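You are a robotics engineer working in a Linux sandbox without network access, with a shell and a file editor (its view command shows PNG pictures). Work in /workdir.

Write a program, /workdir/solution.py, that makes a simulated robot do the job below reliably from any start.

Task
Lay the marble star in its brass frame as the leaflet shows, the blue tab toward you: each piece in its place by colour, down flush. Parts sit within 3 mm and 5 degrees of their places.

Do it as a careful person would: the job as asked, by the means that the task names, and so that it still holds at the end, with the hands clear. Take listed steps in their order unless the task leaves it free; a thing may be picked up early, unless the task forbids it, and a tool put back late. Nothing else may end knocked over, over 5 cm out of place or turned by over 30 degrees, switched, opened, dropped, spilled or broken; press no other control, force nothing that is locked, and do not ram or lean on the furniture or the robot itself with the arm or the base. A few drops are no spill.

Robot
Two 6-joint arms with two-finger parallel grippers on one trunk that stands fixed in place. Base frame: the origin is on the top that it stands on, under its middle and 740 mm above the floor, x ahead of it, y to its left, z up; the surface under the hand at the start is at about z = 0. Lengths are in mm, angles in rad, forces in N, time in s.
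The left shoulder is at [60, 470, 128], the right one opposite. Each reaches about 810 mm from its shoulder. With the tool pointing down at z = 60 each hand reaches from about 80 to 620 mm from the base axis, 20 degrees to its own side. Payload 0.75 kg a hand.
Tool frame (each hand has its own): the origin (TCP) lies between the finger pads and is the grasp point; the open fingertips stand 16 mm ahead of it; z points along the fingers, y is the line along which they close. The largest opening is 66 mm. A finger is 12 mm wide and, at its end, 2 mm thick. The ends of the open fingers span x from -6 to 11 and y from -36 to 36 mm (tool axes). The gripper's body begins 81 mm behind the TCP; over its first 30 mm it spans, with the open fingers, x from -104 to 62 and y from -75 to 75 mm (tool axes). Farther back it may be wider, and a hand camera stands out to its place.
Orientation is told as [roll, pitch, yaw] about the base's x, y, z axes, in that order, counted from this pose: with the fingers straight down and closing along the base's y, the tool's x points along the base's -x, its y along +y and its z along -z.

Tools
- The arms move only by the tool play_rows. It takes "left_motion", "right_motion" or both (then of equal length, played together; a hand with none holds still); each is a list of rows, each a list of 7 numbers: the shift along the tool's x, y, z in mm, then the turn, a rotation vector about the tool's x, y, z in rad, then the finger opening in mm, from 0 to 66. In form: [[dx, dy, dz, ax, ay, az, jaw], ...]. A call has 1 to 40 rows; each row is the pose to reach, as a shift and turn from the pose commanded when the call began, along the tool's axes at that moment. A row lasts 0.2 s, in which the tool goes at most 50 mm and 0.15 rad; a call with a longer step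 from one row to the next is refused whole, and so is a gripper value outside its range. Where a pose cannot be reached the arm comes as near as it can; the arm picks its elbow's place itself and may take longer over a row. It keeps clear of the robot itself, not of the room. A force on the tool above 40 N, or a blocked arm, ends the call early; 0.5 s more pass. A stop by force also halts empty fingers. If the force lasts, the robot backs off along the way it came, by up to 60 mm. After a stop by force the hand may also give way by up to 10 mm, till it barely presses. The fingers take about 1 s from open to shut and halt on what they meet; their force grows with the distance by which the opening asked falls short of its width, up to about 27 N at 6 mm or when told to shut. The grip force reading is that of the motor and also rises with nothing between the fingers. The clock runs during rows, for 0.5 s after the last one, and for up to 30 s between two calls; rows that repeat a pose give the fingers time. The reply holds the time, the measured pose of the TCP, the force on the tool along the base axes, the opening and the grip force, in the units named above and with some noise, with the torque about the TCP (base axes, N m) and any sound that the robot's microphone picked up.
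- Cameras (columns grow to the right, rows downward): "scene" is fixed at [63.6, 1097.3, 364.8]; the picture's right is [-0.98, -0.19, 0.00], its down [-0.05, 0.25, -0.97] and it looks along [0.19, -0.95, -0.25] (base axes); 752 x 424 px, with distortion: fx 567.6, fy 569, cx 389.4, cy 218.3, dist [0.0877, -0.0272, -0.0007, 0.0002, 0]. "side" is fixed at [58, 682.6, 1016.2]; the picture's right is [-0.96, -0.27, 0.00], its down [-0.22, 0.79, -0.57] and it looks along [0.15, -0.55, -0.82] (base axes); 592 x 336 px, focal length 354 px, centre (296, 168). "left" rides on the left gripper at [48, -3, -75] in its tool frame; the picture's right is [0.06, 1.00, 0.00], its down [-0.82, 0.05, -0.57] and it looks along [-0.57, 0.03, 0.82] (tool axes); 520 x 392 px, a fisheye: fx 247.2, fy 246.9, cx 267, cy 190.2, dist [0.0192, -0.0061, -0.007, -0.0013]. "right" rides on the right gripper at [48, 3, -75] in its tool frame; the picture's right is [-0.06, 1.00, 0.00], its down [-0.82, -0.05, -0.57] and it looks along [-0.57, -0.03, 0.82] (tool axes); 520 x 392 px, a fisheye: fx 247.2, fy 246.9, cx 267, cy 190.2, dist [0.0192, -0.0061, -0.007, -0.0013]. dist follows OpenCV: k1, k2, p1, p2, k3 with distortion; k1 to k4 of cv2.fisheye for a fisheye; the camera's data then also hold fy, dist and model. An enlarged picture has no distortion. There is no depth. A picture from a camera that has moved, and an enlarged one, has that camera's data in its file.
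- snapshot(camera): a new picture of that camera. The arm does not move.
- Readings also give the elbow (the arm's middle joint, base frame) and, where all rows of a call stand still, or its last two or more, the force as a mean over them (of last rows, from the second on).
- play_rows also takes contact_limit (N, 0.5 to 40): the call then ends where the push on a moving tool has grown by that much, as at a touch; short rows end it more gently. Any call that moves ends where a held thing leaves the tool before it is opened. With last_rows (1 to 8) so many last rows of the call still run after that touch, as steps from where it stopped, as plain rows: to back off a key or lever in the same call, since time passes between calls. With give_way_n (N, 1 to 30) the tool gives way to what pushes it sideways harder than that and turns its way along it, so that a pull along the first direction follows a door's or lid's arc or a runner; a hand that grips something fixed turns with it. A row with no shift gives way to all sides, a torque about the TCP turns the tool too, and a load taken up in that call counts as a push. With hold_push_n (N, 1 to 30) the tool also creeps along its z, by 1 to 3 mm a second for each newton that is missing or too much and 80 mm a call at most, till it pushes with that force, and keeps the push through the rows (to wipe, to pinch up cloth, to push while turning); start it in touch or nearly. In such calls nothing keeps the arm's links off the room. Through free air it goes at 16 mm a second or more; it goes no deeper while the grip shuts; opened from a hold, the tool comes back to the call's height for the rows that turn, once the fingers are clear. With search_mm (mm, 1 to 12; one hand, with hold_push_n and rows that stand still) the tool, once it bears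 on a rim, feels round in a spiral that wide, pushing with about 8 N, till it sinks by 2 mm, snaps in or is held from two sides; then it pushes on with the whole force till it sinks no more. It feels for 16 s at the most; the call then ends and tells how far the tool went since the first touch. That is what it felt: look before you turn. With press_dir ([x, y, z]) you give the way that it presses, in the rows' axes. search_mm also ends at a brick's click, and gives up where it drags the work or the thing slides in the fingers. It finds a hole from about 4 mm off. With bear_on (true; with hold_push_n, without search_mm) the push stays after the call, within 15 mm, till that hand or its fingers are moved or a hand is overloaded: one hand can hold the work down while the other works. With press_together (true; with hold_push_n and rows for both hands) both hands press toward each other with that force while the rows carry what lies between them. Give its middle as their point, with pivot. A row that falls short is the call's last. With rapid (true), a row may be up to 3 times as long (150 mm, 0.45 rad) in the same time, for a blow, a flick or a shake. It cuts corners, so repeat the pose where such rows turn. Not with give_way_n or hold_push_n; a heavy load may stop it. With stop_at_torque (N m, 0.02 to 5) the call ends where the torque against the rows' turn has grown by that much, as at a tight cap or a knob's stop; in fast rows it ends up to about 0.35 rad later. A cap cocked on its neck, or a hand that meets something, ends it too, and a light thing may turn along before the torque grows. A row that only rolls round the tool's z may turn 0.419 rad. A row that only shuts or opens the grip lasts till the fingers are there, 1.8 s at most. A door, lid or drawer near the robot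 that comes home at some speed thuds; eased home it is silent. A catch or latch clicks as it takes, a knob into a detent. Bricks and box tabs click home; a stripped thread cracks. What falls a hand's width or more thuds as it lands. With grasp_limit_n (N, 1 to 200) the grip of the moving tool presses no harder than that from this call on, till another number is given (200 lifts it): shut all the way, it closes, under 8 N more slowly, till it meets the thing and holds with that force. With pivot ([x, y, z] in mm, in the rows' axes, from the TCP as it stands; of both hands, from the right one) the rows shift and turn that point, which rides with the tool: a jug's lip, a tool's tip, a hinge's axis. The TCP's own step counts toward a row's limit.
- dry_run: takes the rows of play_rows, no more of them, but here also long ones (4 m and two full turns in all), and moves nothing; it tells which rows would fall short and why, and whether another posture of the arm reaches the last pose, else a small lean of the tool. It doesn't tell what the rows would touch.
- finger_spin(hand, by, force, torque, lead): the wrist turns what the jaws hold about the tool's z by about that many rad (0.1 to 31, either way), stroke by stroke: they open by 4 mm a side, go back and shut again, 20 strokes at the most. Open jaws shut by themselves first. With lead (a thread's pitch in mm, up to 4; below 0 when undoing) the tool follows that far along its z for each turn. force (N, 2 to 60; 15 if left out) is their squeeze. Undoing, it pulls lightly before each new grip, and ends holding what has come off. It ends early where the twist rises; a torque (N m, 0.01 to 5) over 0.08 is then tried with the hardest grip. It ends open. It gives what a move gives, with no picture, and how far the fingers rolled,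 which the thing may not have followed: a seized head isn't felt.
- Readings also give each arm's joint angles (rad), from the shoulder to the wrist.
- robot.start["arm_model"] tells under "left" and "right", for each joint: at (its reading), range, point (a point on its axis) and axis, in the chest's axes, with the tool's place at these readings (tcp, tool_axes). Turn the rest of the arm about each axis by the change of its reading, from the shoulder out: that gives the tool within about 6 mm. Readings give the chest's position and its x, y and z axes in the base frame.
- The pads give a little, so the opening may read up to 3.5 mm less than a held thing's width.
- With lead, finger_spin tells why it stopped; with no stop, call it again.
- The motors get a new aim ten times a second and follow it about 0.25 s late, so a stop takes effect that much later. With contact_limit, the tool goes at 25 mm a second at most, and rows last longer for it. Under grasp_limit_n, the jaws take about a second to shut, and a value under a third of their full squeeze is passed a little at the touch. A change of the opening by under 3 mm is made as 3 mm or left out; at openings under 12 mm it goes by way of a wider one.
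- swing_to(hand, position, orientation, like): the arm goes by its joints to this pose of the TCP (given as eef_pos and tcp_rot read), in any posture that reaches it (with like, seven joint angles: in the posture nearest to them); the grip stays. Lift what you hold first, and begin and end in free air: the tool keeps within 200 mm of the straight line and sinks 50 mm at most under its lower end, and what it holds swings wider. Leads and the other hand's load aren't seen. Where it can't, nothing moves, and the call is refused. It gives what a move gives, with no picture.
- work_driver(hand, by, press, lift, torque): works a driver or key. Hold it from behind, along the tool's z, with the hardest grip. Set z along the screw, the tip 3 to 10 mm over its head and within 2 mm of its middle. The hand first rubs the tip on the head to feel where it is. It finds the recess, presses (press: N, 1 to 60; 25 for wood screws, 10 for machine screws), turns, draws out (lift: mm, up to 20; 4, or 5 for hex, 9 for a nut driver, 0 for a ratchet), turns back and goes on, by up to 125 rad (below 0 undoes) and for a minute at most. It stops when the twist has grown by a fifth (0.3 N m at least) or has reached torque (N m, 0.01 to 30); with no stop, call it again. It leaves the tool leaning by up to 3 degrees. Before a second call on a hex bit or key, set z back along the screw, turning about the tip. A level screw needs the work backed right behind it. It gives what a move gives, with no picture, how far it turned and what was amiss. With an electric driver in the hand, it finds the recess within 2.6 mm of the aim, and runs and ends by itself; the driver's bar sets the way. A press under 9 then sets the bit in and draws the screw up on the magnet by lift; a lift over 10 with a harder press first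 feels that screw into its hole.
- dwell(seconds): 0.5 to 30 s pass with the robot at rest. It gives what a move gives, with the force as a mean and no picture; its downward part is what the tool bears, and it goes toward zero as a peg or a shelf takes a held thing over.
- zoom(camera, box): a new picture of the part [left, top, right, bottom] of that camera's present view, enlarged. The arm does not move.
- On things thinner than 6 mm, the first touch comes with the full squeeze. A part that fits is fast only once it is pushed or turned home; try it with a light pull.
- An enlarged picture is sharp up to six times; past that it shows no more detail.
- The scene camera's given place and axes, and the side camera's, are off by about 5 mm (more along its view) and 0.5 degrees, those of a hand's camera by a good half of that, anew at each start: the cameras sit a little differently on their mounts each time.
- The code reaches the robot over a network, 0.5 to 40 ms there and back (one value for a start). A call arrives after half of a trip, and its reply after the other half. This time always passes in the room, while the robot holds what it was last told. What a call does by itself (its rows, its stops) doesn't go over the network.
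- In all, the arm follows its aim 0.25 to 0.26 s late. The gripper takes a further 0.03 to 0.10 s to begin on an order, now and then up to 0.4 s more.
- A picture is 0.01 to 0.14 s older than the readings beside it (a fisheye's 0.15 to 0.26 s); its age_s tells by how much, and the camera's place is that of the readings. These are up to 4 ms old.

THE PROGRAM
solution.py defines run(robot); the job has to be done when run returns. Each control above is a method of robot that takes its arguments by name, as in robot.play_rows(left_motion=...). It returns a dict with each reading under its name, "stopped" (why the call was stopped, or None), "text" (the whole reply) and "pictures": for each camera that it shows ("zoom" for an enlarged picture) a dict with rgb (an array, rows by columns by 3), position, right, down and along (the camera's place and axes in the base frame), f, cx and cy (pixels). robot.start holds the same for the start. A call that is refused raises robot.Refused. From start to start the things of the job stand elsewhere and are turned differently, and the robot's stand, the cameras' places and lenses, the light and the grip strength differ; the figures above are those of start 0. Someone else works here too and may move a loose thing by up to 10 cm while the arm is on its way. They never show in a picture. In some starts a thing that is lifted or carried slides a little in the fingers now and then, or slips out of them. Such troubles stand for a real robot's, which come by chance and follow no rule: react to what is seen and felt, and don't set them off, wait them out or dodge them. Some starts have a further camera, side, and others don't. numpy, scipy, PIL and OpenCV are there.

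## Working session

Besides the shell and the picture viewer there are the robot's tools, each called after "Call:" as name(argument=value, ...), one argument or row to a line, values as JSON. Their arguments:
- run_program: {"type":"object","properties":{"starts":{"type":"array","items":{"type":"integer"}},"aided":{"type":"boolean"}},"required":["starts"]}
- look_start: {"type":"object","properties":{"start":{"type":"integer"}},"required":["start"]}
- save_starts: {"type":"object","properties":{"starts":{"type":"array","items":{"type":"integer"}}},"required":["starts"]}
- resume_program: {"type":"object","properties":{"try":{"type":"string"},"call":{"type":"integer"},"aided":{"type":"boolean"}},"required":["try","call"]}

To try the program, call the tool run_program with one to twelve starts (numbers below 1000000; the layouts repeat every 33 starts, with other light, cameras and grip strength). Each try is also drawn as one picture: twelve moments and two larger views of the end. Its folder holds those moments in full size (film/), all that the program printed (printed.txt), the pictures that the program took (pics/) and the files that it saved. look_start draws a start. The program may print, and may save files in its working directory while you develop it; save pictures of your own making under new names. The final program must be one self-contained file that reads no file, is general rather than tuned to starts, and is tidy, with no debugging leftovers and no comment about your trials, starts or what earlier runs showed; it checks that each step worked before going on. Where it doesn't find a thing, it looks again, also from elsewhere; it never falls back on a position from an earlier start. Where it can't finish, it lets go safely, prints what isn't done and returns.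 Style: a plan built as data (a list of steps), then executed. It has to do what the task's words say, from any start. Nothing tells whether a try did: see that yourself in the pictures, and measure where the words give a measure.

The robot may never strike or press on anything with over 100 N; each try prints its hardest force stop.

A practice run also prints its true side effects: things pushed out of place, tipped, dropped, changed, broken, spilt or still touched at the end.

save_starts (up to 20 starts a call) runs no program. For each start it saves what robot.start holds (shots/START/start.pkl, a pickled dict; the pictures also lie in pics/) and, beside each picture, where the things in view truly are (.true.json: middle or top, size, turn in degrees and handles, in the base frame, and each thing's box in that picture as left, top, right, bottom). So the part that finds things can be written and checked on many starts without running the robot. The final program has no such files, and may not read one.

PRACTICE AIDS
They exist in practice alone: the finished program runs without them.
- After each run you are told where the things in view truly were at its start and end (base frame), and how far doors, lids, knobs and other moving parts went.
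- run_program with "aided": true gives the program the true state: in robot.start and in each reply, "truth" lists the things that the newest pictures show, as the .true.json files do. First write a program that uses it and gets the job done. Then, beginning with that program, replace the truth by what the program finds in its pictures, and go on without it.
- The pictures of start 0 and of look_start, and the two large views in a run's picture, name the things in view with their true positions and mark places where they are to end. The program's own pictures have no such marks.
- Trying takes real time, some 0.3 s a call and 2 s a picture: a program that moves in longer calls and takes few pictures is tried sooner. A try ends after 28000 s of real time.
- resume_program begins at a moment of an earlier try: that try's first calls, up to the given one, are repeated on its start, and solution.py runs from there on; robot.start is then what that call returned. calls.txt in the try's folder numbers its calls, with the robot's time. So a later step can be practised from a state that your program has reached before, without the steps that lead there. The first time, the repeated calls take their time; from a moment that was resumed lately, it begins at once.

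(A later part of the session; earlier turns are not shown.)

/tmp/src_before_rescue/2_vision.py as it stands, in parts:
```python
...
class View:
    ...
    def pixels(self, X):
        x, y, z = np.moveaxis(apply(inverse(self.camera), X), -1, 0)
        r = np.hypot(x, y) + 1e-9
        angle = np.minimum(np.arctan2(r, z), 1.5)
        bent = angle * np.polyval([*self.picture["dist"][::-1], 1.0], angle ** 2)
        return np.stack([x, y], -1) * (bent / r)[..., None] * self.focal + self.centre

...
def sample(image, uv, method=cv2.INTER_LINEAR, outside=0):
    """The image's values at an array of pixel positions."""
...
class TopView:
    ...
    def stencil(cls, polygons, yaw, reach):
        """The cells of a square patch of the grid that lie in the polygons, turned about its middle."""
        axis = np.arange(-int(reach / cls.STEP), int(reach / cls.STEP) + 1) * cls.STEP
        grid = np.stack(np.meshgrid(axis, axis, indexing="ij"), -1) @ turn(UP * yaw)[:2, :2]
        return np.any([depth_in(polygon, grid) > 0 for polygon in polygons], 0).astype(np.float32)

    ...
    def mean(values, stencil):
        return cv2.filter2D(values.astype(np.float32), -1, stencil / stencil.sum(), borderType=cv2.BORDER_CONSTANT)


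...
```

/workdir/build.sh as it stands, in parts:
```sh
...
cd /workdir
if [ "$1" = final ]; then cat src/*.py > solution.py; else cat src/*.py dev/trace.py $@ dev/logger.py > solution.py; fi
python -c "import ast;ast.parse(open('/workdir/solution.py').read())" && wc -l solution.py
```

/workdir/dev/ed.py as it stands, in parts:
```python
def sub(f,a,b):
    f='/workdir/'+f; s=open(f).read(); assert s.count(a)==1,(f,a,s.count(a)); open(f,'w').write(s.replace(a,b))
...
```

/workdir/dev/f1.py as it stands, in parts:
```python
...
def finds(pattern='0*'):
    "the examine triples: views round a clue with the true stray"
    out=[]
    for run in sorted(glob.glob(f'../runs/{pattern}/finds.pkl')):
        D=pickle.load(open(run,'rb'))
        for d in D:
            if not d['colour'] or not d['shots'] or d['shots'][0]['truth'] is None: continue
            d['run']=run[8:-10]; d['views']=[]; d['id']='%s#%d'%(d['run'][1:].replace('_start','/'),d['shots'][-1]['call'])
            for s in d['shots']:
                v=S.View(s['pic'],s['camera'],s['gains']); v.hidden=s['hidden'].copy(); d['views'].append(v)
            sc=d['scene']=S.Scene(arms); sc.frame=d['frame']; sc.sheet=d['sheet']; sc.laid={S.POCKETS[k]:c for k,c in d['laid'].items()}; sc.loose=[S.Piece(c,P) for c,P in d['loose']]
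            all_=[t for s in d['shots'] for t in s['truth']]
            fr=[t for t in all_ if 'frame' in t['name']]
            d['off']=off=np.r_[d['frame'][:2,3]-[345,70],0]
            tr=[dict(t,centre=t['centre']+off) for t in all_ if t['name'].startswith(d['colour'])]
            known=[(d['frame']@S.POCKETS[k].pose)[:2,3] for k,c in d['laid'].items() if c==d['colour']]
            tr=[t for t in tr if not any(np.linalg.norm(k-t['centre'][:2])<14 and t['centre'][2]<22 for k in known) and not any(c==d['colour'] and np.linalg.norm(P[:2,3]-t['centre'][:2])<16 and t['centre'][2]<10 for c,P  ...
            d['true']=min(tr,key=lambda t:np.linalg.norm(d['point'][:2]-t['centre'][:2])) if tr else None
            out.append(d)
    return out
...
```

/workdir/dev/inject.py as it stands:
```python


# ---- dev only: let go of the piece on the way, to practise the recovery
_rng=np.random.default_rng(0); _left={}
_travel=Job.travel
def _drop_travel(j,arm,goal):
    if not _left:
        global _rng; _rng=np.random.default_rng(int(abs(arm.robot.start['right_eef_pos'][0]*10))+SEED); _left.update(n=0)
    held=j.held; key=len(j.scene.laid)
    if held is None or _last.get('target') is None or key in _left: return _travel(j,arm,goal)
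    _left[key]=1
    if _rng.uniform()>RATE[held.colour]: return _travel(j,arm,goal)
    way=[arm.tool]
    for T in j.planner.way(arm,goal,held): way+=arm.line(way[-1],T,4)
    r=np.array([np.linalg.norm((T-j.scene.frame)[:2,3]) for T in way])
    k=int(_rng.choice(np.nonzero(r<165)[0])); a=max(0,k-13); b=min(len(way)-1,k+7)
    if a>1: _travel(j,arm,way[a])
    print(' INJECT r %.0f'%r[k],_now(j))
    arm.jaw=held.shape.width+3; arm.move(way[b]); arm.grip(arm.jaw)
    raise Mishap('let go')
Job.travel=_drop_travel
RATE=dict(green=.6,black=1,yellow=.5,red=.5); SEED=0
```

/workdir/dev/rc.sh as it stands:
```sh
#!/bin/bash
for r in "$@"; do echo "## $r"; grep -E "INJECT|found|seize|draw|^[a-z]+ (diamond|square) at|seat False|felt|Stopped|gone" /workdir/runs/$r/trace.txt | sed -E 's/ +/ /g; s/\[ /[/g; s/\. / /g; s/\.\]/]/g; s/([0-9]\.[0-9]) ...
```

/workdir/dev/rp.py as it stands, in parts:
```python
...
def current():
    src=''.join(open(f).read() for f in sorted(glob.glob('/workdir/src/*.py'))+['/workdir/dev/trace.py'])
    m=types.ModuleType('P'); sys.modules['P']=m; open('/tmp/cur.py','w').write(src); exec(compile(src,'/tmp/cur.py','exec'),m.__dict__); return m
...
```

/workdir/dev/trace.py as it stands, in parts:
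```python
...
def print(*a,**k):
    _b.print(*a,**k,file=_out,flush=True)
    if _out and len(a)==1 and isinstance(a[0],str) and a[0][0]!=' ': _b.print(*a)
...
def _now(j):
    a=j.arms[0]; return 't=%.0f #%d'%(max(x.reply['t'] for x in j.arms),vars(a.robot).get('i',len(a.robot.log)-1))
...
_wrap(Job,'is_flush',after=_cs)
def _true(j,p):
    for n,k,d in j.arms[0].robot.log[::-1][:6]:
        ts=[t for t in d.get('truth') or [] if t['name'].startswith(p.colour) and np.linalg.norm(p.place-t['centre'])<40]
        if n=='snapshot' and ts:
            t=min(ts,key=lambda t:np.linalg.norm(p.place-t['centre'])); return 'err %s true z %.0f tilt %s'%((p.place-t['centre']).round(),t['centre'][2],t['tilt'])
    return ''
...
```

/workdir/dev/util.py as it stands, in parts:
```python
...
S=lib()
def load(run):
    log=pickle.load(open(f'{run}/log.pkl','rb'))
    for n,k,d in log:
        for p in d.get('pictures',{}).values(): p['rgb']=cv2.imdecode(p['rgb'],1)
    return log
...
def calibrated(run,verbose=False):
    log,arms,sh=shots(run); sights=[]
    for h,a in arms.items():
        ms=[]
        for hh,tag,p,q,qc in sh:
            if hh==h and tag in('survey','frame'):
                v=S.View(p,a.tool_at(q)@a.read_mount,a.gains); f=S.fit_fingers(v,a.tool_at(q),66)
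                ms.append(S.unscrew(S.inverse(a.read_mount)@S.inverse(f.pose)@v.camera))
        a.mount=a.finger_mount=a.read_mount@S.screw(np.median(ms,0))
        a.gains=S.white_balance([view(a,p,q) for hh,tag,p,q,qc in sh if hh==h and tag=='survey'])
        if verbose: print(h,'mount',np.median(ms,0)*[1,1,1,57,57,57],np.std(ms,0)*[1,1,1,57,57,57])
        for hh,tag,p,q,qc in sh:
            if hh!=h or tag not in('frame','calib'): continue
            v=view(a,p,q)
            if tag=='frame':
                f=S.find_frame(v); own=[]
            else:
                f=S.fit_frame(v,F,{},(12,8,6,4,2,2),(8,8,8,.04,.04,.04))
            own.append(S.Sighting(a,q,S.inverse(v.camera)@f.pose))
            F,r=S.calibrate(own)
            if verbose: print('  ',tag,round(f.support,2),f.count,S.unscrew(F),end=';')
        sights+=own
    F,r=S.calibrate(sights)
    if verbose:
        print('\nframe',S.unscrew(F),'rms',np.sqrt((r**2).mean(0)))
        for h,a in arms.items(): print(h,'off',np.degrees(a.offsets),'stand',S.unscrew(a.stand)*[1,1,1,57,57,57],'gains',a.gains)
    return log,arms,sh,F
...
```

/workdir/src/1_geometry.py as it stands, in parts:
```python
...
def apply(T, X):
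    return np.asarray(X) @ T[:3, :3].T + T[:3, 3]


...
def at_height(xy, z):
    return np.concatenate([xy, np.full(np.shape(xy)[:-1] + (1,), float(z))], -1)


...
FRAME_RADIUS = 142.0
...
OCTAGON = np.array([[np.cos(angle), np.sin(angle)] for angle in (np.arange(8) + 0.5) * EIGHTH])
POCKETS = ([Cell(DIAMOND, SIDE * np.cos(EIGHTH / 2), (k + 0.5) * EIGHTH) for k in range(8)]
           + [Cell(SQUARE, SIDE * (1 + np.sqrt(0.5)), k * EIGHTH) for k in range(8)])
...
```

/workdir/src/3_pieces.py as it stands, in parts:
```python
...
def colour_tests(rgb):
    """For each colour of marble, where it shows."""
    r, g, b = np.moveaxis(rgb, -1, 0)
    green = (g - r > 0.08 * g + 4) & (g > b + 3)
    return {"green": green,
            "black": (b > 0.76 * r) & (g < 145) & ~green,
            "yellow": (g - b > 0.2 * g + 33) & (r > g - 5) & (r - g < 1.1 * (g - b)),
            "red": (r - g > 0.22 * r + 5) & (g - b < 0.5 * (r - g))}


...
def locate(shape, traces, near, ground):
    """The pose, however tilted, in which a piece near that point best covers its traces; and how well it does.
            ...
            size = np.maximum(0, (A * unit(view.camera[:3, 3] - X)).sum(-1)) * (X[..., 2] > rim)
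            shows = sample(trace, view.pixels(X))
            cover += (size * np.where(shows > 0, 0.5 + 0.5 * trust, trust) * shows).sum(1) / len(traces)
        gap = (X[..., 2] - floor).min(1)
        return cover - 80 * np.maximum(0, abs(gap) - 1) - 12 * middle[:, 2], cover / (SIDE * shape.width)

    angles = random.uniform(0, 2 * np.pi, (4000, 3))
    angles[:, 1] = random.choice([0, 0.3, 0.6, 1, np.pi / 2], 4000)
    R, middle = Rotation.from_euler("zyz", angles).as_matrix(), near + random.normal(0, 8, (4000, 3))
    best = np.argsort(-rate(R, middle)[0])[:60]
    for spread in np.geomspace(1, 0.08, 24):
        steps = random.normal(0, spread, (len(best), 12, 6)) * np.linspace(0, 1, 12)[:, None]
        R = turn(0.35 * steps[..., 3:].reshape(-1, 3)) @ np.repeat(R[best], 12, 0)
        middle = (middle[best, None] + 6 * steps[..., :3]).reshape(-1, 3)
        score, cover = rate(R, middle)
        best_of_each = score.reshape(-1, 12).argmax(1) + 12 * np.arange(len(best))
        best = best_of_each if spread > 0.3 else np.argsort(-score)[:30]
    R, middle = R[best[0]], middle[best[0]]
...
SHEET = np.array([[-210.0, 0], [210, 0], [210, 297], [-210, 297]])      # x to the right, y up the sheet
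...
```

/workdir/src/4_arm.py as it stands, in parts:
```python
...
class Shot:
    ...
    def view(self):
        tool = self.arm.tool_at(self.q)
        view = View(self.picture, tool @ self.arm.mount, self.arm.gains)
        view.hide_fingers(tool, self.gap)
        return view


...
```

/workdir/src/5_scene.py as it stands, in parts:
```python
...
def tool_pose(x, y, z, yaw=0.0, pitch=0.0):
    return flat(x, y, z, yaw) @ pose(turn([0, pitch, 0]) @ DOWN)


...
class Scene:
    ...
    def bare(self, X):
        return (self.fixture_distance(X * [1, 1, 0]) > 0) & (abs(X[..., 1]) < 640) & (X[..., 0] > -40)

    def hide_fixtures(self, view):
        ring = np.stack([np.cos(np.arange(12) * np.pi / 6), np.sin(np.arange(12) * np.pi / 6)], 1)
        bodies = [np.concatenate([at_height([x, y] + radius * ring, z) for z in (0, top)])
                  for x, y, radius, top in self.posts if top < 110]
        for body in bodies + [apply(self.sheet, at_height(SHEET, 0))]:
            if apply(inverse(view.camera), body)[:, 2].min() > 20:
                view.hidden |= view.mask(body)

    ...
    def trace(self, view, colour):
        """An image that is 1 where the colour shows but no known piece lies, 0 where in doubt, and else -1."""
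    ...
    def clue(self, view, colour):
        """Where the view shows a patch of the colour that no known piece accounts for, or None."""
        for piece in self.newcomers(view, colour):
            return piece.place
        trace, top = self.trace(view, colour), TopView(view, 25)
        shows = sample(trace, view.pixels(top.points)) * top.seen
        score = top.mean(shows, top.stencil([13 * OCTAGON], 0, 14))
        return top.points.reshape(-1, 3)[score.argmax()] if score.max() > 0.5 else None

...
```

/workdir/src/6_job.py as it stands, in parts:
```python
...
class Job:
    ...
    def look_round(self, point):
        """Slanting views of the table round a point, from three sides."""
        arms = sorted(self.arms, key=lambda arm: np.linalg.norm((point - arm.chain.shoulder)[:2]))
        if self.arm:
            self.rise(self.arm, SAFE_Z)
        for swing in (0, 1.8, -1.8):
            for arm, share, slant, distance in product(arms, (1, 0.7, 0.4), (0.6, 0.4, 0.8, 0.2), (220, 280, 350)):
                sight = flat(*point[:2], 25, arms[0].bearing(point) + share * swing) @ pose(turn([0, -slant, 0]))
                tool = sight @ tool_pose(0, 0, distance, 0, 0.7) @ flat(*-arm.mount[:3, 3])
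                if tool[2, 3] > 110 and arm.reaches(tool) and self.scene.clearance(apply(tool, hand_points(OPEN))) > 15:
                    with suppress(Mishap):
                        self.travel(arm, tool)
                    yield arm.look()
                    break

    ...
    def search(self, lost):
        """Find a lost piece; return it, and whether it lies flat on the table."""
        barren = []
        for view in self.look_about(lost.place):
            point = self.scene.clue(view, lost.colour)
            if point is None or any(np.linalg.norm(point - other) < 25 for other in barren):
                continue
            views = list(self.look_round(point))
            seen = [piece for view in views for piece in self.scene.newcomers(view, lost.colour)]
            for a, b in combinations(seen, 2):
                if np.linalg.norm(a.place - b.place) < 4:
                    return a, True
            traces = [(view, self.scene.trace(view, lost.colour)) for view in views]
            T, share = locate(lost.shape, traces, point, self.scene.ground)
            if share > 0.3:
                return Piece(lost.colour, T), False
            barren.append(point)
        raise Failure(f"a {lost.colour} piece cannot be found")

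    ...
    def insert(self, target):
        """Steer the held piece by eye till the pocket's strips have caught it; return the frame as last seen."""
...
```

View /workdir/view/z.png

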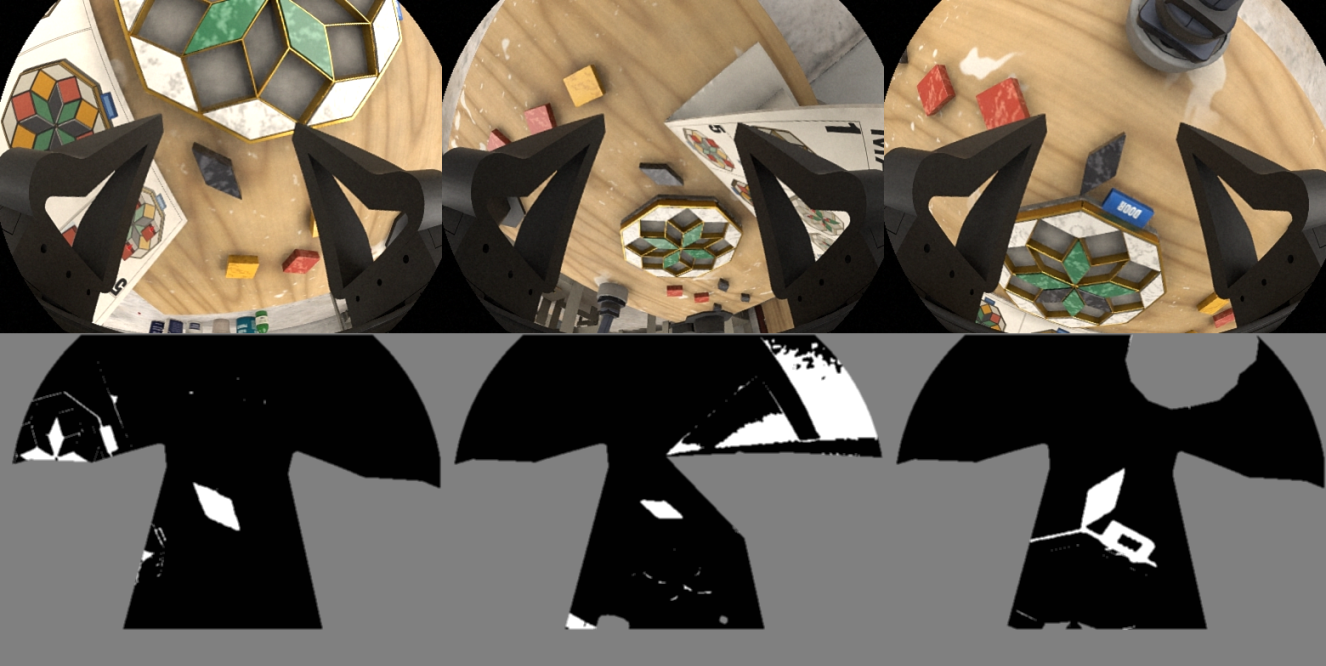

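```bash
cd /workdir && python - <<'EOF'
import sys; sys.path.insert(0,'/workdir/dev')
from ed import *
f='src/5_scene.py'
sub(f,'''        for body in bodies + [apply(self.sheet, at_height(SHEET, 0))]:
''','''        bodies += [apply(self.sheet, at_height(SHEET / 5 + [u, v], 0))
                   for u in np.arange(-2, 3) * SHEET[2, 0] * 0.4 for v in np.arange(5) * SHEET[2, 1] / 5]
        for body in bodies:
''')
sub(f,'''        score = top.mean(shows, top.stencil([13 * OCTAGON], 0, 14))
''','''        ring = top.stencil([70 * OCTAGON], 0, 70) - top.stencil([55 * OCTAGON], 0, 70)
        score = top.mean(shows, top.stencil([13 * OCTAGON], 0, 14)) - 2 * top.mean(shows > 0, ring)
        score *= self.bare(top.points) | (np.linalg.norm(top.points - self.frame[:3, 3], axis=-1) < FRAME_RADIUS + 5)
''')
sub(f,'score.max() > 0.5 else None','score.max() > 0.4 else None')
sub('src/3_pieces.py','"black": (b > 0.76 * r) & (g < 145) & ~green,','"black": (b > 0.76 * r) & (b < 1.3 * r + 12) & (g < 145) & ~green,')
sub('src/6_job.py','tool_pose(0, 0, distance, 0, 0.7)','tool_pose(0, 0, distance, 0, 0.3)')
sub('src/6_job.py','''            T, share = locate(lost.shape, traces, point, self.scene.ground)
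            if share > 0.3:''','''            T, cover = locate(lost.shape, traces, point, self.scene.ground)
            if cover > 0.2:''')
sub('dev/inject.py','k=int(_rng.choice(np.nonzero(r<165)[0]))','k=int(_rng.choice(np.nonzero(r<max(r.min()+1,165 if _rng.uniform()<.3 else 95))[0]))')
sub('dev/inject.py',"print(' INJECT r","print('\\n INJECT r")
sub('dev/inject.py',"print('\\n INJECT r %.0f'%r[k],_now(j))","print(' '); print(' INJECT r %.0f'%r[k],_now(j))")
sub('dev/inject.py','RATE=dict(green=.6,black=1,yellow=.5,red=.5)','RATE=dict(green=.8,black=1,yellow=.6,red=.6)')
sub('dev/trace.py',"(p.place-t['centre']).round()","(p.place-t['centre']-np.r_[j.scene.frame[:2,3]-[345,70],0]).round()")
EOF
cd dev; python -c "
from f1 import *
for d in finds():
    t=d['true']
    if not t: continue
    print(d['id'],d['colour'][0],[None if (p:=d['scene'].clue(v,d['colour'])) is None else int(np.linalg.norm(p[:2]-t['centre'][:2])) for v in d['views']],end='; ')
"; cd ..; python - <<'EOF'
import json,glob
s=set()
for f in sorted(glob.glob('/workdir/shots/*/pics/000_scene.true.json')):
    T=json.load(open(f)); T=T if isinstance(T,list) else T.get('things',T)
    for t in T:
        if 'marble' not in t['name']: s.add((t['name'],tuple(t.get('centre',t.get('middle',[])))))
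print(sorted(s)[:40])
EOF
./build.sh dev/inject.py
```

```text
17/25#78 g [2]; 17/25#85 g [2, 1, 2]; 17/25#120 g [17]; 17/25#127 g [1, 1, 2]; 17/25#162 g [12]; 17/25#169 g [33, 19, 37]; 17/25#250 b [None, 2]; 17/25#257 b [2, 1, 4]; 17/25#307 b [4]; 17/25#314 b [11, 14, 21]; 17/25#390 b [13]; 17/25#397 b [3, 1, 1]; 17/25#435 b [25]; 17/25#442 b [19, 23, 23]; 17/25#456 b [3]; 17/25#463 b [3, 2, 3]; 17/25#506 y [16]; 17/25#513 y [2, 1, 2]; 17/25#571 y [17]; 17/25#578 y [1, 1, 1]; 17/25#674 y [22, 1]; 17/25#681 y [2, 1, 2]; 17/25#719 r [2]; 17/25#726 r [2, 1, 2]; 17/25#762 r [3]; 17/25#770 r [2, 1, 3]; 17/27#78 g [0]; 17/27#85 g [0, 0, 0]; 17/27#139 g [19]; 17/27#147 g [3, 11, 7]; 17/27#161 g [0]; 17/27#168 g [1, 2, 0]; 17/27#235 b [2]; 17/27#242 b [1, 0, 1]; 17/27#299 b [None, 6]; 17/27#306 b [20, 10, 21]; 17/27#316 b [18]; 17/27#324 b [16, 12, 10]; 17/27#384 b [24]; 17/27#391 b [9, 17, 7]; 17/27#441 b [28]; 17/27#449 b [9, 11, 6]; 17/27#458 b [2]; 17/27#466 b [5, 17, 4]; 17/27#475 b [2]; 17/27#482 b [7, 18, 6]; 17/27#490 b [3]; 17/27#498 b [6, 18, 19]; 17/27#509 b [None, 18]; 17/27#516 b [12, 6, 14]; 17/27#525 b [12]; 17/27#532 b [10, 18, 13]; 17/27#540 b [16]; 17/27#548 b [12, 17, 14]; 17/27#664 y [0]; 17/27#672 y [1, 0, 2]; 17/27#711 r [23]; 17/27#718 r [12, None, 20]; 17/27#783 r [2]; 17/27#791 r [15, 15, 7]; 17/27#806 r [1]; 17/27#814 r [1, 2, 1]; 17/27#855 r [0]; 17/27#863 r [1, 1, 1]; []
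1975 solution.py
```

```bash
cd /workdir && python - <<'EOF'
import sys; sys.path.insert(0,'/workdir/dev')
from ed import *
f='src/3_pieces.py'
sub(f,'''    R, middle = Rotation.from_euler("zyz", angles).as_matrix(), near + random.normal(0, 8, (4000, 3))
''','''    R, middle = Rotation.from_euler("zyz", angles).as_matrix(), random.normal([*near[:2], 28], [22, 22, 11], (40000, 3))
    inside = sum(sample(gaussian_filter(trace, 8), view.pixels(middle)) for view, trace in traces)
    middle = middle[np.argsort(-inside)[:4000]]
''')
sub('dev/f1.py',"""            fr=[t for t in all_ if 'frame' in t['name']]
            d['off']=off=np.r_[d['frame'][:2,3]-[345,70],0]
""","""            d['off']=off
""")
sub('dev/f1.py',"""        D=pickle.load(open(run,'rb'))
""","""        D=pickle.load(open(run,'rb'))
        ds=[P[:2,3]-t['centre'][:2] for d in D for s in d['shots'] for t in s['truth'] or [] for P in [P for c,P in d['loose']]+[d['frame']@S.POCKETS[k].pose for k in d['laid']] if np.linalg.norm(P[:2,3]-t['centre'][:2])<18 and np.linalg.norm(P[:2,3]-d['frame'][:2,3])<260]
        off=np.r_[np.median(ds,0),0] if ds else np.zeros(3)
""")
sub('dev/trace.py',"np.r_[j.scene.frame[:2,3]-[345,70],0]","_off(j)")
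sub('dev/trace.py',"def _true(j,p):","""def _off(j):
    ts=[t for n,k,d in j.arms[0].robot.log[-20:] if n=='snapshot' for t in d.get('truth') or []]
    ds=[P[:2,3]-t['centre'][:2] for t in ts for P in [p.pose for p in j.scene.loose]+[j.scene.frame@c.pose for c in j.scene.laid] if np.linalg.norm(P[:2,3]-t['centre'][:2])<18]
    return np.r_[np.median(ds,0),0] if ds else 0
def _true(j,p):""")
EOF
cd dev; python f2.py | tail -17; cd ..; ./build.sh dev/inject.py
```

```text
17/25#169 green z 39 tilt 14 err [-0. -0. -2. -3.  1.] s 0.47
17/25#314 black z 39 tilt 0 err [ 1. -0. -1.  0.  2.] s 0.68
17/25#442 black z 17 tilt 90 err [ 4.  0. -1. -1.  0.] s 0.42
17/27#147 green z 27 tilt 31 err [-1. -1. -2.  0.  1.] s 0.63
17/27#306 black z 38 tilt 5 err [ 1. -1. -2.  1.  1.] s 0.46
17/27#324 black z 33 tilt 23 err [ 1. -1. -1. -2.  2.] s 0.54
17/27#391 black z 39 tilt 0 err [ 1. -0. -1.  0.  1.] s 0.74
17/27#449 black z 39 tilt 0 err [-0.  0. -1.  0.  2.] s 0.66
17/27#466 black z 39 tilt 0 err [-0. -1. -1.  0. -1.] s 0.64
17/27#482 black z 39 tilt 0 err [-1. -2. -1.  0.  1.] s 0.67
17/27#498 black z 39 tilt 0 err [ 0. -1. -1.  0.  1.] s 0.62
17/27#516 black z 35 tilt 23 err [-4. -6.  1. -1. -3.] s 0.26
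17/27#532 black z 35 tilt 22 err [-0. -2. -0. -3. -1.] s 0.35
17/27#548 black z 36 tilt 16 err [-0. -2. -1.  1.  2.] s 0.60
17/27#718 red z 27 tilt 0 err [ 0. -0. -1.  0.  1.] s 0.26
17/27#791 red z 24 tilt 53 err [-2. -2. -1. -3.  0.] s 0.61
 rms [1.74 1.83 1.1  1.47 1.51] mean [-0.05 -1.18 -0.9  -0.57  0.66] bad 1 / 16 1.3s
1981 solution.py
```

Call:
run_program(
  starts=[28,29,30,32],
  aided=true,
)

```text
start 28: the program ran to its end; ended at 2387 s after 1078 calls; force stops 0; side effects: none; picture: runs/018_start28/film.png
truly, at the start (base frame, mm): green marble diamond middle [221.0, 342.0, 9.0], turned 78.0 degrees; black marble diamond middle [562.0, -439.0, 9.0], turned 168.0 degrees; green marble diamond middle [492.0, 248.0, 9.0], turned -96.0 degrees; black marble diamond middle [309.0, -406.0, 9.0], turned -153.0 degrees; green marble diamond middle [563.0, 266.0, 9.0], turned 89.0 degrees; black marble diamond middle [334.0, -498.0, 9.0], turned 153.0 degrees; green marble diamond middle [569.0, -331.0, 9.0], turned 110.0 degrees; black marble diamond middle [361.0, 368.0, 9.0], turned 150.0 degrees; yellow marble square middle [397.0, 176.0, 9.0], turned 127.0 degrees; red marble square middle [240.0, -245.0, 9.0], turned -157.0 degrees; yellow marble square middle [433.0, -218.0, 9.0], turned 59.0 degrees; red marble square middle [631.0, 263.0, 9.0], turned 101.0 degrees; yellow marble square middle [443.0, -350.0, 9.0], turned -40.0 degrees; red marble square middle [80.0, 106.0, 9.0], turned -119.0 degrees; yellow marble square middle [298.0, 176.0, 9.0], turned 28.0 degrees; red marble square middle [339.0, -261.0, 9.0], turned 164.0 degrees
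truly, at the end (base frame, mm): green marble diamond middle [389.0, -12.0, 21.0], turned -158.0 degrees; black marble diamond middle [327.0, -74.0, 21.0], turned -112.0 degrees; green marble diamond middle [300.0, -48.0, 21.0], turned -158.0 degrees; black marble diamond middle [390.0, -48.0, 21.0], turned 157.0 degrees; green marble diamond middle [326.0, 15.0, 21.0], turned -68.0 degrees; black marble diamond middle [300.0, -12.0, 21.0], turned 158.0 degrees; green marble diamond middle [363.0, -75.0, 21.0], turned 113.0 degrees; black marble diamond middle [363.0, 14.0, 21.0], turned 67.0 degrees; yellow marble square middle [397.0, 176.0, 9.0], turned 127.0 degrees; red marble square middle [240.0, -245.0, 9.0], turned -157.0 degrees; yellow marble square middle [344.0, -119.0, 21.0], turned 45.0 degrees; red marble square middle [631.0, 263.0, 9.0], turned 101.0 degrees; yellow marble square middle [435.0, -171.0, 9.0], turned -40.0 degrees; red marble square middle [80.0, 106.0, 9.0], turned -119.0 degrees; yellow marble square middle [298.0, 176.0, 9.0], turned 28.0 degrees; red marble square middle [339.0, -261.0, 9.0], turned 164.0 degrees
green diamond at 292 degrees: let go
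green diamond at 22 degrees: let go
green diamond at 202 degrees: let go
green diamond at 112 degrees: let go
black diamond at 338 degrees: let go
black diamond at 247 degrees: let go
black diamond at 68 degrees: let go
black diamond at 158 degrees: let go
yellow square at 270 degrees: the piece has shifted too far in the fingers
yellow square at 0 degrees: let go
yellow square at 0 degrees: the piece is no longer where it was
yellow square at 0 degrees: the piece is no longer where it was
yellow square at 0 degrees: the piece is no longer where it was
yellow square at 0 degrees: the piece is no longer where it was
yellow square at 0 degrees: the piece is no longer where it was
yellow square at 0 degrees: the piece is no longer where it was
yellow square at 0 degrees: the piece is no longer where it was
yellow square at 0 degrees: the piece is no longer where it was
yellow square at 0 degrees: the piece is no longer where it was
yellow square at 0 degrees: the piece is no longer where it was
yellow square at 0 degrees: the piece is no longer where it was
yellow square at 0 degrees: the piece is no longer where it was
yellow square at 0 degrees: the piece is no longer where it was
yellow square at 0 degrees: the piece is no longer where it was
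Stopped: the yellow square at 0 degrees could not be laid
Not done: yellow square at 0 degrees, yellow square at 90 degrees, yellow square at 180 degrees, red square at 315 degrees, red square at 45 degrees, red square at 225 degrees, red square at 135 degrees
wall 1419 s

start 29: the program ran to its end; ended at 2104 s after 1059 calls; force stops 0; side effects: none; picture: runs/018_start29/film.png
truly, at the start (base frame, mm): green marble diamond middle [430.0, 160.0, 9.0], turned -85.0 degrees; black marble diamond middle [294.0, -234.0, 9.0], turned 64.0 degrees; green marble diamond middle [417.0, 294.0, 9.0], turned -77.0 degrees; black marble diamond middle [154.0, -260.0, 9.0], turned -137.0 degrees; green marble diamond middle [528.0, 301.0, 9.0], turned -64.0 degrees; black marble diamond middle [526.0, -435.0, 9.0], turned 51.0 degrees; green marble diamond middle [388.0, -241.0, 9.0], turned -93.0 degrees; black marble diamond middle [291.0, 301.0, 9.0], turned -121.0 degrees; yellow marble square middle [307.0, 179.0, 9.0], turned -117.0 degrees; red marble square middle [144.0, -171.0, 9.0], turned 98.0 degrees; yellow marble square middle [639.0, -338.0, 9.0], turned -177.0 degrees; red marble square middle [634.0, 294.0, 9.0], turned -101.0 degrees; yellow marble square middle [467.0, -233.0, 9.0], turned -142.0 degrees; red marble square middle [320.0, 400.0, 9.0], turned -141.0 degrees; yellow marble square middle [91.0, 228.0, 9.0], turned 52.0 degrees; red marble square middle [334.0, -360.0, 9.0], turned -141.0 degrees
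truly, at the end (base frame, mm): green marble diamond middle [301.0, -49.0, 21.0], turned 22.0 degrees; black marble diamond middle [389.0, -49.0, 21.0], turned -23.0 degrees; green marble diamond middle [326.0, 15.0, 21.0], turned -68.0 degrees; black marble diamond middle [300.0, -12.0, 21.0], turned 158.0 degrees; green marble diamond middle [389.0, -12.0, 21.0], turned 22.0 degrees; black marble diamond middle [327.0, -74.0, 21.0], turned 68.0 degrees; green marble diamond middle [363.0, -74.0, 21.0], turned 112.0 degrees; black marble diamond middle [363.0, 14.0, 21.0], turned -112.0 degrees; yellow marble square middle [345.0, 59.0, 21.0], turned -135.0 degrees; red marble square middle [282.0, -93.0, 21.0], turned -180.0 degrees; yellow marble square middle [434.0, -31.0, 21.0], turned -135.0 degrees; red marble square middle [282.0, 32.0, 21.0], turned -180.0 degrees; yellow marble square middle [345.0, -119.0, 21.0], turned -45.0 degrees; red marble square middle [408.0, 33.0, 21.0], turned 180.0 degrees; yellow marble square middle [256.0, -30.0, 21.0], turned 45.0 degrees; red marble square middle [407.0, -93.0, 21.0], turned -90.0 degrees
green diamond at 292 degrees: let go
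green diamond at 22 degrees: let go
green diamond at 202 degrees: let go
green diamond at 112 degrees: the piece does not show between the fingers
green diamond at 112 degrees: the piece is no longer where it was
green diamond at 112 degrees: let go
black diamond at 338 degrees: let go
black diamond at 247 degrees: let go
black diamond at 247 degrees: stopped in row 6 (right hand): the held thing left the tool; the commanded pose is now the measured one
black diamond at 68 degrees: let go
black diamond at 158 degrees: let go
black diamond at 158 degrees: the piece does not lie flush
yellow square at 270 degrees: stopped in row 3 (right hand): the held thing left the tool; the commanded pose is now the measured one
yellow square at 270 degrees: let go
yellow square at 270 degrees: the piece has shifted too far in the fingers
yellow square at 270 degrees: stopped in row 5 (right hand): the held thing left the tool; the commanded pose is now the measured one
yellow square at 0 degrees: let go
red square at 225 degrees: let go
red square at 225 degrees: the piece has shifted too far in the fingers
red square at 135 degrees: let go
The star is laid.
wall 1297 s

start 30: the program ran to its end; ended at 1795 s after 898 calls; force stops 0; side effects: none; picture: runs/018_start30/film.png
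truly, at the start (base frame, mm): green marble diamond middle [202.0, 299.0, 9.0], turned -70.0 degrees; black marble diamond middle [186.0, -135.0, 9.0], turned 76.0 degrees; green marble diamond middle [547.0, 369.0, 9.0], turned -116.0 degrees; black marble diamond middle [351.0, -201.0, 9.0], turned -89.0 degrees; green marble diamond middle [464.0, 261.0, 9.0], turned -29.0 degrees; black marble diamond middle [333.0, -387.0, 9.0], turned 116.0 degrees; green marble diamond middle [99.0, -240.0, 9.0], turned 22.0 degrees; black marble diamond middle [383.0, 435.0, 9.0], turned -120.0 degrees; yellow marble square middle [358.0, 254.0, 9.0], turned 26.0 degrees; red marble square middle [147.0, -342.0, 9.0], turned -109.0 degrees; yellow marble square middle [626.0, -193.0, 9.0], turned 60.0 degrees; red marble square middle [510.0, 541.0, 9.0], turned -152.0 degrees; yellow marble square middle [428.0, -266.0, 9.0], turned -121.0 degrees; red marble square middle [81.0, 242.0, 9.0], turned 7.0 degrees; yellow marble square middle [257.0, 461.0, 9.0], turned -117.0 degrees; red marble square middle [488.0, -376.0, 9.0], turned 13.0 degrees
truly, at the end (base frame, mm): green marble diamond middle [389.0, 89.0, 21.0], turned 23.0 degrees; black marble diamond middle [390.0, 51.0, 21.0], turned 158.0 degrees; green marble diamond middle [326.0, 115.0, 21.0], turned 112.0 degrees; black marble diamond middle [326.0, 25.0, 21.0], turned 68.0 degrees; green marble diamond middle [363.0, 26.0, 21.0], turned -68.0 degrees; black marble diamond middle [300.0, 89.0, 21.0], turned 158.0 degrees; green marble diamond middle [300.0, 51.0, 21.0], turned -157.0 degrees; black marble diamond middle [364.0, 114.0, 21.0], turned 67.0 degrees; yellow marble square middle [434.0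, 70.0, 21.0], turned 45.0 degrees; red marble square middle [282.0, 8.0, 21.0], turned 90.0 degrees; yellow marble square middle [345.0, -18.0, 21.0], turned 135.0 degrees; red marble square middle [282.0, 133.0, 21.0], turned 90.0 degrees; yellow marble square middle [256.0, 70.0, 21.0], turned -135.0 degrees; red marble square middle [408.0, 133.0, 21.0], turned 90.0 degrees; yellow marble square middle [345.0, 159.0, 21.0], turned -135.0 degrees; red marble square middle [408.0, 7.0, 21.0], turned 90.0 degrees
green diamond at 22 degrees: let go
green diamond at 112 degrees: let go
green diamond at 292 degrees: let go
green diamond at 202 degrees: the piece does not show between the fingers
green diamond at 202 degrees: the piece is no longer where it was
black diamond at 68 degrees: let go
black diamond at 68 degrees: stopped in row 1 (left hand): the held thing left the tool; the commanded pose is now the measured one
black diamond at 338 degrees: let go
black diamond at 158 degrees: let go
black diamond at 247 degrees: let go
yellow square at 0 degrees: let go
yellow square at 270 degrees: let go
red square at 135 degrees: let go
red square at 315 degrees: the piece has shifted too far in the fingers
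red square at 315 degrees: the piece does not sit well in the fingers
red square at 225 degrees: let go
The star is laid.
wall 1111 s

start 32: the program crashed; ended at 336 s after 172 calls; force stops 0; side effects: inlay green0 is still touched; picture: runs/018_start32/film.png
truly, at the start (base frame, mm): green marble diamond middle [310.0, 279.0, 9.0], turned -115.0 degrees; black marble diamond middle [59.0, -210.0, 9.0], turned -118.0 degrees; green marble diamond middle [487.0, 508.0, 9.0], turned -16.0 degrees; black marble diamond middle [281.0, -151.0, 9.0], turned -59.0 degrees; green marble diamond middle [620.0, 458.0, 9.0], turned 97.0 degrees; black marble diamond middle [411.0, -266.0, 9.0], turned -128.0 degrees; green marble diamond middle [307.0, -329.0, 9.0], turned 162.0 degrees; black marble diamond middle [427.0, 365.0, 9.0], turned -95.0 degrees; yellow marble square middle [413.0, 251.0, 9.0], turned -74.0 degrees; red marble square middle [175.0, -156.0, 9.0], turned 34.0 degrees; yellow marble square middle [551.0, -292.0, 9.0], turned 22.0 degrees; red marble square middle [519.0, 360.0, 9.0], turned -91.0 degrees; yellow marble square middle [418.0, -144.0, 9.0], turned -137.0 degrees; red marble square middle [82.0, 237.0, 9.0], turned 107.0 degrees; yellow marble square middle [239.0, 401.0, 9.0], turned 124.0 degrees; red marble square middle [271.0, -254.0, 9.0], turned -1.0 degrees
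truly, at the end (base frame, mm): green marble diamond middle [312.0, 214.0, 73.0], turned -105.0 degrees; black marble diamond middle [59.0, -210.0, 9.0], turned -118.0 degrees; green marble diamond middle [389.0, 88.0, 21.0], turned 22.0 degrees; black marble diamond middle [281.0, -151.0, 9.0], turned -59.0 degrees; green marble diamond middle [620.0, 458.0, 9.0], turned 97.0 degrees; black marble diamond middle [411.0, -266.0, 9.0], turned -128.0 degrees; green marble diamond middle [307.0, -329.0, 9.0], turned 162.0 degrees; black marble diamond middle [427.0, 365.0, 9.0], turned -95.0 degrees; yellow marble square middle [413.0, 251.0, 9.0], turned -74.0 degrees; red marble square middle [175.0, -156.0, 9.0], turned 34.0 degrees; yellow marble square middle [551.0, -292.0, 9.0], turned 22.0 degrees; red marble square middle [519.0, 360.0, 9.0], turned -91.0 degrees; yellow marble square middle [418.0, -144.0, 9.0], turned -137.0 degrees; red marble square middle [82.0, 237.0, 9.0], turned 107.0 degrees; yellow marble square middle [239.0, 401.0, 9.0], turned 124.0 degrees; red marble square middle [271.0, -254.0, 9.0], turned -1.0 degrees
: there is no room to put the piece down
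green diamond at 112 degrees: there is no room to put the piece down
green diamond at 112 degrees: there is no room to put the piece down
green diamond at 112 degrees: there is no room to put the piece down
green diamond at 112 degrees: there is no room to put the piece down
green diamond at 112 degrees: there is no room to put the piece down
green diamond at 112 degrees: there is no room to put the piece down
green diamond at 112 degrees: there is no room to put the piece down
green diamond at 112 degrees: there is no room to put the piece down
green diamond at 112 degrees: there is no room to put the piece down
green diamond at 112 degrees: there is no room to put the piece down
green diamond at 112 degrees: there is no room to put the piece down
green diamond at 112 degrees: there is no room to put the piece down
green diamond at 112 degrees: there is no room to put the piece down
green diamond at 112 degrees: there is no room to put the piece down
green diamond at 112 degrees: there is no room to put the piece down
green diamond at 112 degrees: there is no room to put the piece down
green diamond at 112 degrees: there is no room to put the piece down
green diamond at 112 degrees: there is no room to put the piece down
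green diamond at 112 degrees: there is no room to put the piece down
green diamond at 112 degrees: there is no room to put the piece down
green diamond at 112 degrees: there is no room to put the piece down
green diamond at 112 degrees: there is no room to put the piece down
green diamond at 112 degrees: there is no room to put the piece down
Stopped: the green diamond at 112 degrees could not be laid
wall 299 s
Traceback (most recent call last):
  File "solution.py", line 1979, in run
    try: _run(L)
         ~~~~^^^
  File "solution.py", line 1840, in run
    job.free_hand()
    ~~~~~~~~~~~~~^^
  File "solution.py", line 1858, in g
    r=f(self,*a,**k)
  File "solution.py", line 1747, in free_hand
    self.put_down(self.planner.resting_place(arm, self.held))
                  ~~~~~~~~~~~~~~~~~~~~~~~~~~^^^^^^^^^^^^^^^^
  File "solution.py", line 1334, in resting_place
    raise Mishap("there is no room to put the piece down")
<run_path>.Mishap: there is no room to put the piece down
```

```bash
cd /workdir && dev/rc.sh 018_start28 018_start29 018_start30 018_start32 | sed -E 's/(;: there is no room to put the piece down)+/;NOROOM/; s/ true / /g; s/ share / c/g' | cut -c1-900
```

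```text
## 018_start28
 INJECT r 76 #73; found green [419 -178 16] tilt 90 c0.5 r 164 err [-2 -1 -1] z 17 tilt 90 #88; seize right cost -3.5 tip [412.3 -185.2 23.3] cant -0.0 tilt 0.0 face #88; seized gap 17.1; found green [512 -314 7] level r 327 err [-1 0 -2] z 9 tilt 180 #109; felt -0.6 0.9/113
INJECT r 124 #150; found green [299 121 16] tilt 90 c0.5 r 160 err [3 1 -1] z 17 tilt 90 #165; seize left cost -2.6 tip [289.1 123.4 23.4 ] cant 0.0 tilt 0.0 face #165; seized gap 17.1; found green [211 127 16] tilt 89 c0.6 r 209 err [3 0 -1] z 17 tilt 90 #187; seize left cost -3.8 tip [210.6 127.2 16.0] cant -0.0 tilt 0.0 face #187; seized gap 17.1; found green [212 145 8] level r 222 err [0 0 -1] z 9 tilt 0 #209
INJECT r 80 #240; found green [382 88 38] tilt 0 c0.7 r 124 err [1 1 -1] z 39 tilt 0 #255; seize left cost -3.9 tip [382 88.0 38.0] cant 0.0 tilt 0.0 side #255; seized gap 32.8; felt -0.4 0.9/145
INJECT r 105 #304; found green [361 122 9] level r 154 err [1 0 -0] z 9 tilt 0 #319; draw left [361.5 120.9 17.5 ] tilt 0.5 cost 1.0 to [251.4 122.3 17.6 ] #321; felt -0.5 0.9/131
INJECT r 87 #358; found black [376 -158 38] tilt 0 c0.4 r 130 err [-1 2 -1] z 39 tilt 0 #373; seize right cost -3.9 tip [375.5 -158.1 38.0] cant 0.0 tilt 0.0 side #373; seized gap 32.8; felt -0.6 0.8/126
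INJECT r 46 #416; found black [342 -124 38] tilt 0 c0.6 r 93 err [-0 -1 -1] z 39 tilt 0 #431; seize right cost -4.0 tip [341.7 -124.2 38.0] cant 0.0 tilt 0.0 side #431; seized gap 32.8; felt -0.4 0.9/108
INJECT r 57 #475; found black [771 219 12] tilt 17 c0.9 r 492 #517; found black [767 103 12] tilt 14 c1.0 r 441 #521; found black [768 127 11] tilt 12 c1.0 r 450 #549; found black [608 102 10] tilt 10 c0.3 r 293 #580; found black [769 97 12] tilt 15 c1.0 r 441 #588; found black [596 102 8] tilt 0 c0.2 r 283 #619; found black [768 104 12] tilt 15 c1.0 r 442 #627; found black [770 105 12] tilt 15 c1.0 r 444 #631; found black [772 123 12] tilt 15 c1.0 r 452 #663; found black [770 110 12] tilt 15 c1.0 r 446 #667; found black [770 110 12] tilt 16 c1.0 r 446 #699; found black [589 121 8] tilt 0 c0.3 r 286 #730; found black [758 93 12] tilt 14 c1.0 r 430 #738; found black [352 73 32] tilt 26 c0.2 r 105 err [0 1 -1] z 33 tilt 33 #751; seize left cost -2.9 tip [351.9 73.1 35.0] cant 0.1 tilt 0.1 side #751; seized gap 33.0
INJECT r 78 #794; found black [245 -101 38] tilt 0 c0.5 r 124 err [-2 1 -1] z 39 tilt 0 #809; seize right cost -3.9 tip [244.6 -101.1 38.0] cant -0.0 tilt 0.0 side #809; seized gap 33.0;: the piece has shifted too far in the fingers
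INJECT r 129 #890; found yellow [436 -174 9] level r 168 err [-1 -2 -0] z 9 tilt 0 #905; review: gone [('yellow', ([436., -174., 9]))] new [];: the piece is no longer where it was; found yellow [437 -174 9] level r 168 err [-1 -1 -0] z 9 tilt 0 #918; review: gone [('yellow', ([437., -174., 9]))] new [];: the piece is no longer where it was; found yellow [437 -173 9] level r 168 err [-1 -1 -0] z 9 tilt 0 #931; review: gone [('yellow', ([437., -173., 9]))] new [];: the piece is no longer where it was; found yellow [437 -174 9] level r 168 err [-1 -1 -0] z 9 tilt 0 #944; review: gone [('yellow', ([437., -174., 9]))] new [];: the piece is no longer where it was; found yellow [437 -174 9] level r 168 err [-1 -1 -0] z 9 tilt 0 #957; review: gone [('yellow', ([437., -174., 9]))] new [];: the piece is no longer where it was; found yellow [437 -174 9] level r 168 err [-1 -1 -0] z 9 tilt 0 #970; r
## 018_start29
 INJECT r 84 #70; found green [375 -176 27] tilt 34 c0.6 r 150 err [2 0 -2] z 29 tilt 33 #85; seize right cost -3.8 tip [374.9 -175.5 25.0] cant 0.0 tilt 0.0 side #85; seized gap 33.2; felt -0.4 0.9/135
INJECT r 64 #132; found green [414 56 38] tilt 5 c0.8 r 106 err [-3 1 -1] z 39 tilt 11 #149; seize left cost -3.5 tip [414.0 55.7 37.7] cant 0.0 tilt 0.0 side #149; seized gap 33.8
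INJECT r 30 #194; found green [339 13 33] tilt 9 c0.8 r 42 err [-2 -0 -3] z 36 tilt 0 #211; seize left cost -3.9 tip [338.9 13.2 33.0] cant 0.0 tilt 0.0 side #211; seized gap 33.2;: the piece does not show between the fingers; review: gone [('green', ([417., 297., 9]))] new [('green', ([383., 223., 8]))];: the piece is no longer where it was
INJECT r 48 #262; found green [344 72 31] tilt 24 c0.7 r 100 err [-2 -1 -2] z 33 tilt 23 #277; seize left cost -3.2 tip [344.3 72.3 34.0] cant -0.1 tilt 0.1 side #277; seized gap 33.2; felt -0.2 0.9/118
INJECT r 47 #323; found black [326 -107 34] tilt 27 c0.3 r 83 err [-4 0 -0] z 34 tilt 25 #338; seize right cost -3.5 tip [325.5 -107.3 33.7] cant -0.0 tilt 0.0 side #338; seized gap 33.2; felt -0.4 0.9/130
INJECT r 73 #383; found black [372 -147 38] tilt 1 c0.6 r 122 err [2 0 -1] z 39 tilt 0 #398; seize right cost -4.0 tip [372.4 -147.2 38.1] cant -0.0 tilt 0.0 side #398; seized gap 32.9; found black [393 -204 8] level r 182 err [1 -2 -1] z 9 tilt 180 #432; felt -0.2 0.9/121
INJECT r 61 #469; found black [348 90 38] tilt 0 c0.5 r 118 err [-1 2 -1] z 39 tilt 0 #484; seize left cost -3.9 tip [348.4 90.3 38.0] cant 0.0 tilt 0.0 side #484; seized gap 32.9; felt -0.1 0.9/103
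INJECT r 117 #528; found black [251 -167 8] level r 170 err [1 -2 -1] z 9 tilt 0 #543; felt 10.4 0.9/140; seat False [0.2 1.7 9.2 -2.2 1.6 -0.5] 0.6/59 frame 0.9 #577;: the piece does not lie flush; found black [318 -10 32] tilt 43 c0.4 r 36 err [-2 -0 -1] z 33 tilt 41 #589; draw right [341.0 -16.7 51.5] tilt 0.0 cost 0.0 to [360.5 6.0 51.5] #592; found black [315 -10 32] tilt 32 c0.4 r 39 err [-0 -0 -0] z 32 tilt 34 #607; seize right cost -1.0 tip [315.3 -11.5 38.8] cant 0.2 tilt 0.2 side #607; seized gap 33.2;: stopped in row 3 (right hand): the held thing left the tool; the commanded pose is now the measured one; found yellow [476 -223 8] level r 233 err [3 2 -1] z 9 tilt 0 #661
INJECT r 93 #671; found yellow [391 -156 39] tilt 2 c0.6 r 135 err [2 -0 -0] z 39 tilt 0 #686; seize right cost -4.0 tip [390.6 -155.9 38.5] cant 0.0 tilt 0.0 side #686; seized gap 48.4;: the piece has shifted too far in the fingers; found yellow [347 -153 38] tilt 0 c0.7 r 126 err [1 -1 -1] z 39 tilt 0 #743; seize right cost -4.0 tip [347.4 -153.4 38.0] cant 0.0 tilt 0.0 side #743; seized gap 48.4
INJECT r 92 #782; found yellow [437 -102 38] tilt 0 c0.7 r 115 err [1 -1 -1] z 39 tilt 0 #797; seize right cost -4.0 tip [437.1 -101.9 38.0] cant 0.0 tilt 0.0 side #797; seized gap 48.4; felt 0.0 0.9/82
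INJECT r 136 #935; found red [203 -143 8] level r 186 err [1 -1 -1] z 9 tilt 0 #950;: the piece has shifted too far in the fingers; draw left [636.3 299.5 17.4] tilt 0.7 cost 0.8 to [618.6 340.6 15.9] #996
INJECT r 93 #1010; found red [304 87 38] tilt 0 c0.7 r 123 err [-2 0 -1] z 39 tilt 0 #1025; seize left cost -4.0 tip [303.5 86.7 38.1] cant 0.0 tilt 0.0 side #1025; seized gap 48.4;
## 018_start30
 INJECT r 95 #71; found green [439 222 7] level r 177 err [-1 1 -2] z 9 tilt 180 #86
INJECT r 51 #115; found green [340 154 33] tilt 89 c0.7 r 82 err [1 -2 -3] z 36 tilt 88 #130; seize left cost -4.0 tip [339.6 154.2 32.6] cant -0.0 tilt 0.0 face #130; seized gap 17.0; found green [271 283 8] level r 223 err [0 -0 -1] z 9 tilt 0 #151
INJECT r 36 #178; found green [397 125 30] tilt 29 c0.6 r 75 err [-0 -1 -5] z 35 tilt 159 #193; seize left cost -2.7 tip [396.8 125.5 33.3] cant 0.2 tilt 0.2 side #193; seized gap 36.3; felt -0.2 0.9/143;: the piece does not show between the fingers; review: gone [('green', ([98., -235., 10]))] new [('green', ([185., -218., 9]))];: the piece is no longer where it was
INJECT r 91 #266; found black [366 223 34] tilt 12 c0.6 r 152 err [-1 1 -1] z 35 tilt 13 #281; seize left cost -3.9 tip [366.3 223.1 33.7] cant -0.0 tilt 0.0 side #281; seized gap 34.0;: stopped in row 1 (left hand): the held thing left the tool; the commanded pose is now the measured one; found black [362 226 33] tilt 12 c0.6 r 154 err [-2 1 -1] z 34 tilt 12 #302; seize left cost -3.8 tip [362.1 225.6 33.2] cant -0.0 tilt 0.0 side #302; seized gap 32.9; felt 0.1 0.9/101
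INJECT r 53 #351; found black [309 -5 37] tilt 9 c0.5 r 85 err [-1 2 -1] z 38 tilt 7 #367; seize left cost -3.7 tip [309.2 -5.2 36.5] cant -0.1 tilt 0.1 side #367; seized gap 32.9
INJECT r 62 #422; found black [235 52 38] tilt 0 c0.7 r 111 err [-1 0 -1] z 39 tilt 0 #437; seize left cost -4.0 tip [234.7 51.5 38.0] cant -0.0 tilt 0.0 side #437; seized gap 32.9
INJECT r 91 #476; found black [335 -79 26] tilt 33 c0.6 r 152 err [-1 1 -1] z 27 tilt 30 #493; seize right cost -3.7 tip [335.2 -78.9 24.6] cant -0.0 tilt 0.0 side #493; seized gap 32.9
INJECT r 119 #561; found yellow [364 236 9] level r 165 err [-0 0 -0] z 9 tilt 0 #576
INJECT r 95 #649; found yellow [207 -53 8] level r 186 err [1 2 -1] z 9 tilt 180 #664; felt 0.3 0.9/81
INJECT r 91 #715; found red [309 186 38] tilt 0 c0.7 r 119 err [-0 1 -1] z 39 tilt 0 #730; seize left cost -4.0 tip [309.1 185.7 38.0] cant 0.0 tilt 0.0 side #730; seized gap 48.5; felt -0.0 0.9/60;: the piece has shifted too far in the fingers
INJECT r 104 #840; found red [273 -65 23] tilt 47 c0.7 r 155 err [0 0 -0] z 23 tilt 47 #858; seize right cost -4.0 tip [272.5 -64.7 22.8] cant -0.0 tilt 0.0 side #858; seized gap 48.5; found red [252 -113 9] level r 207 err [0 2 -0] z 9 tilt 0 #879;
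## 018_start32
 INJECT r 54 #70; found green [397 136 32] tilt 9 c0.8 r 85 err [-3 -0 -5] z 37 tilt 3 #85; seize left cost -3.8 tip [396.8 136.2 31.8] cant 0.0 tilt 0.0 side #85; seized gap 33.2
INJECT r 88 #123; found green [310 217 29] tilt 37 c0.6 r 148 err [-1 -1 -1] z 30 tilt 34 #138; seize left cost -3.8 tip [309.6 216.5 28.7] cant -0.0 tilt 0.0 side #138; seized gap 33.3;NOROOM;Stopped: the green diamond at 112 degrees could not be laid;
```

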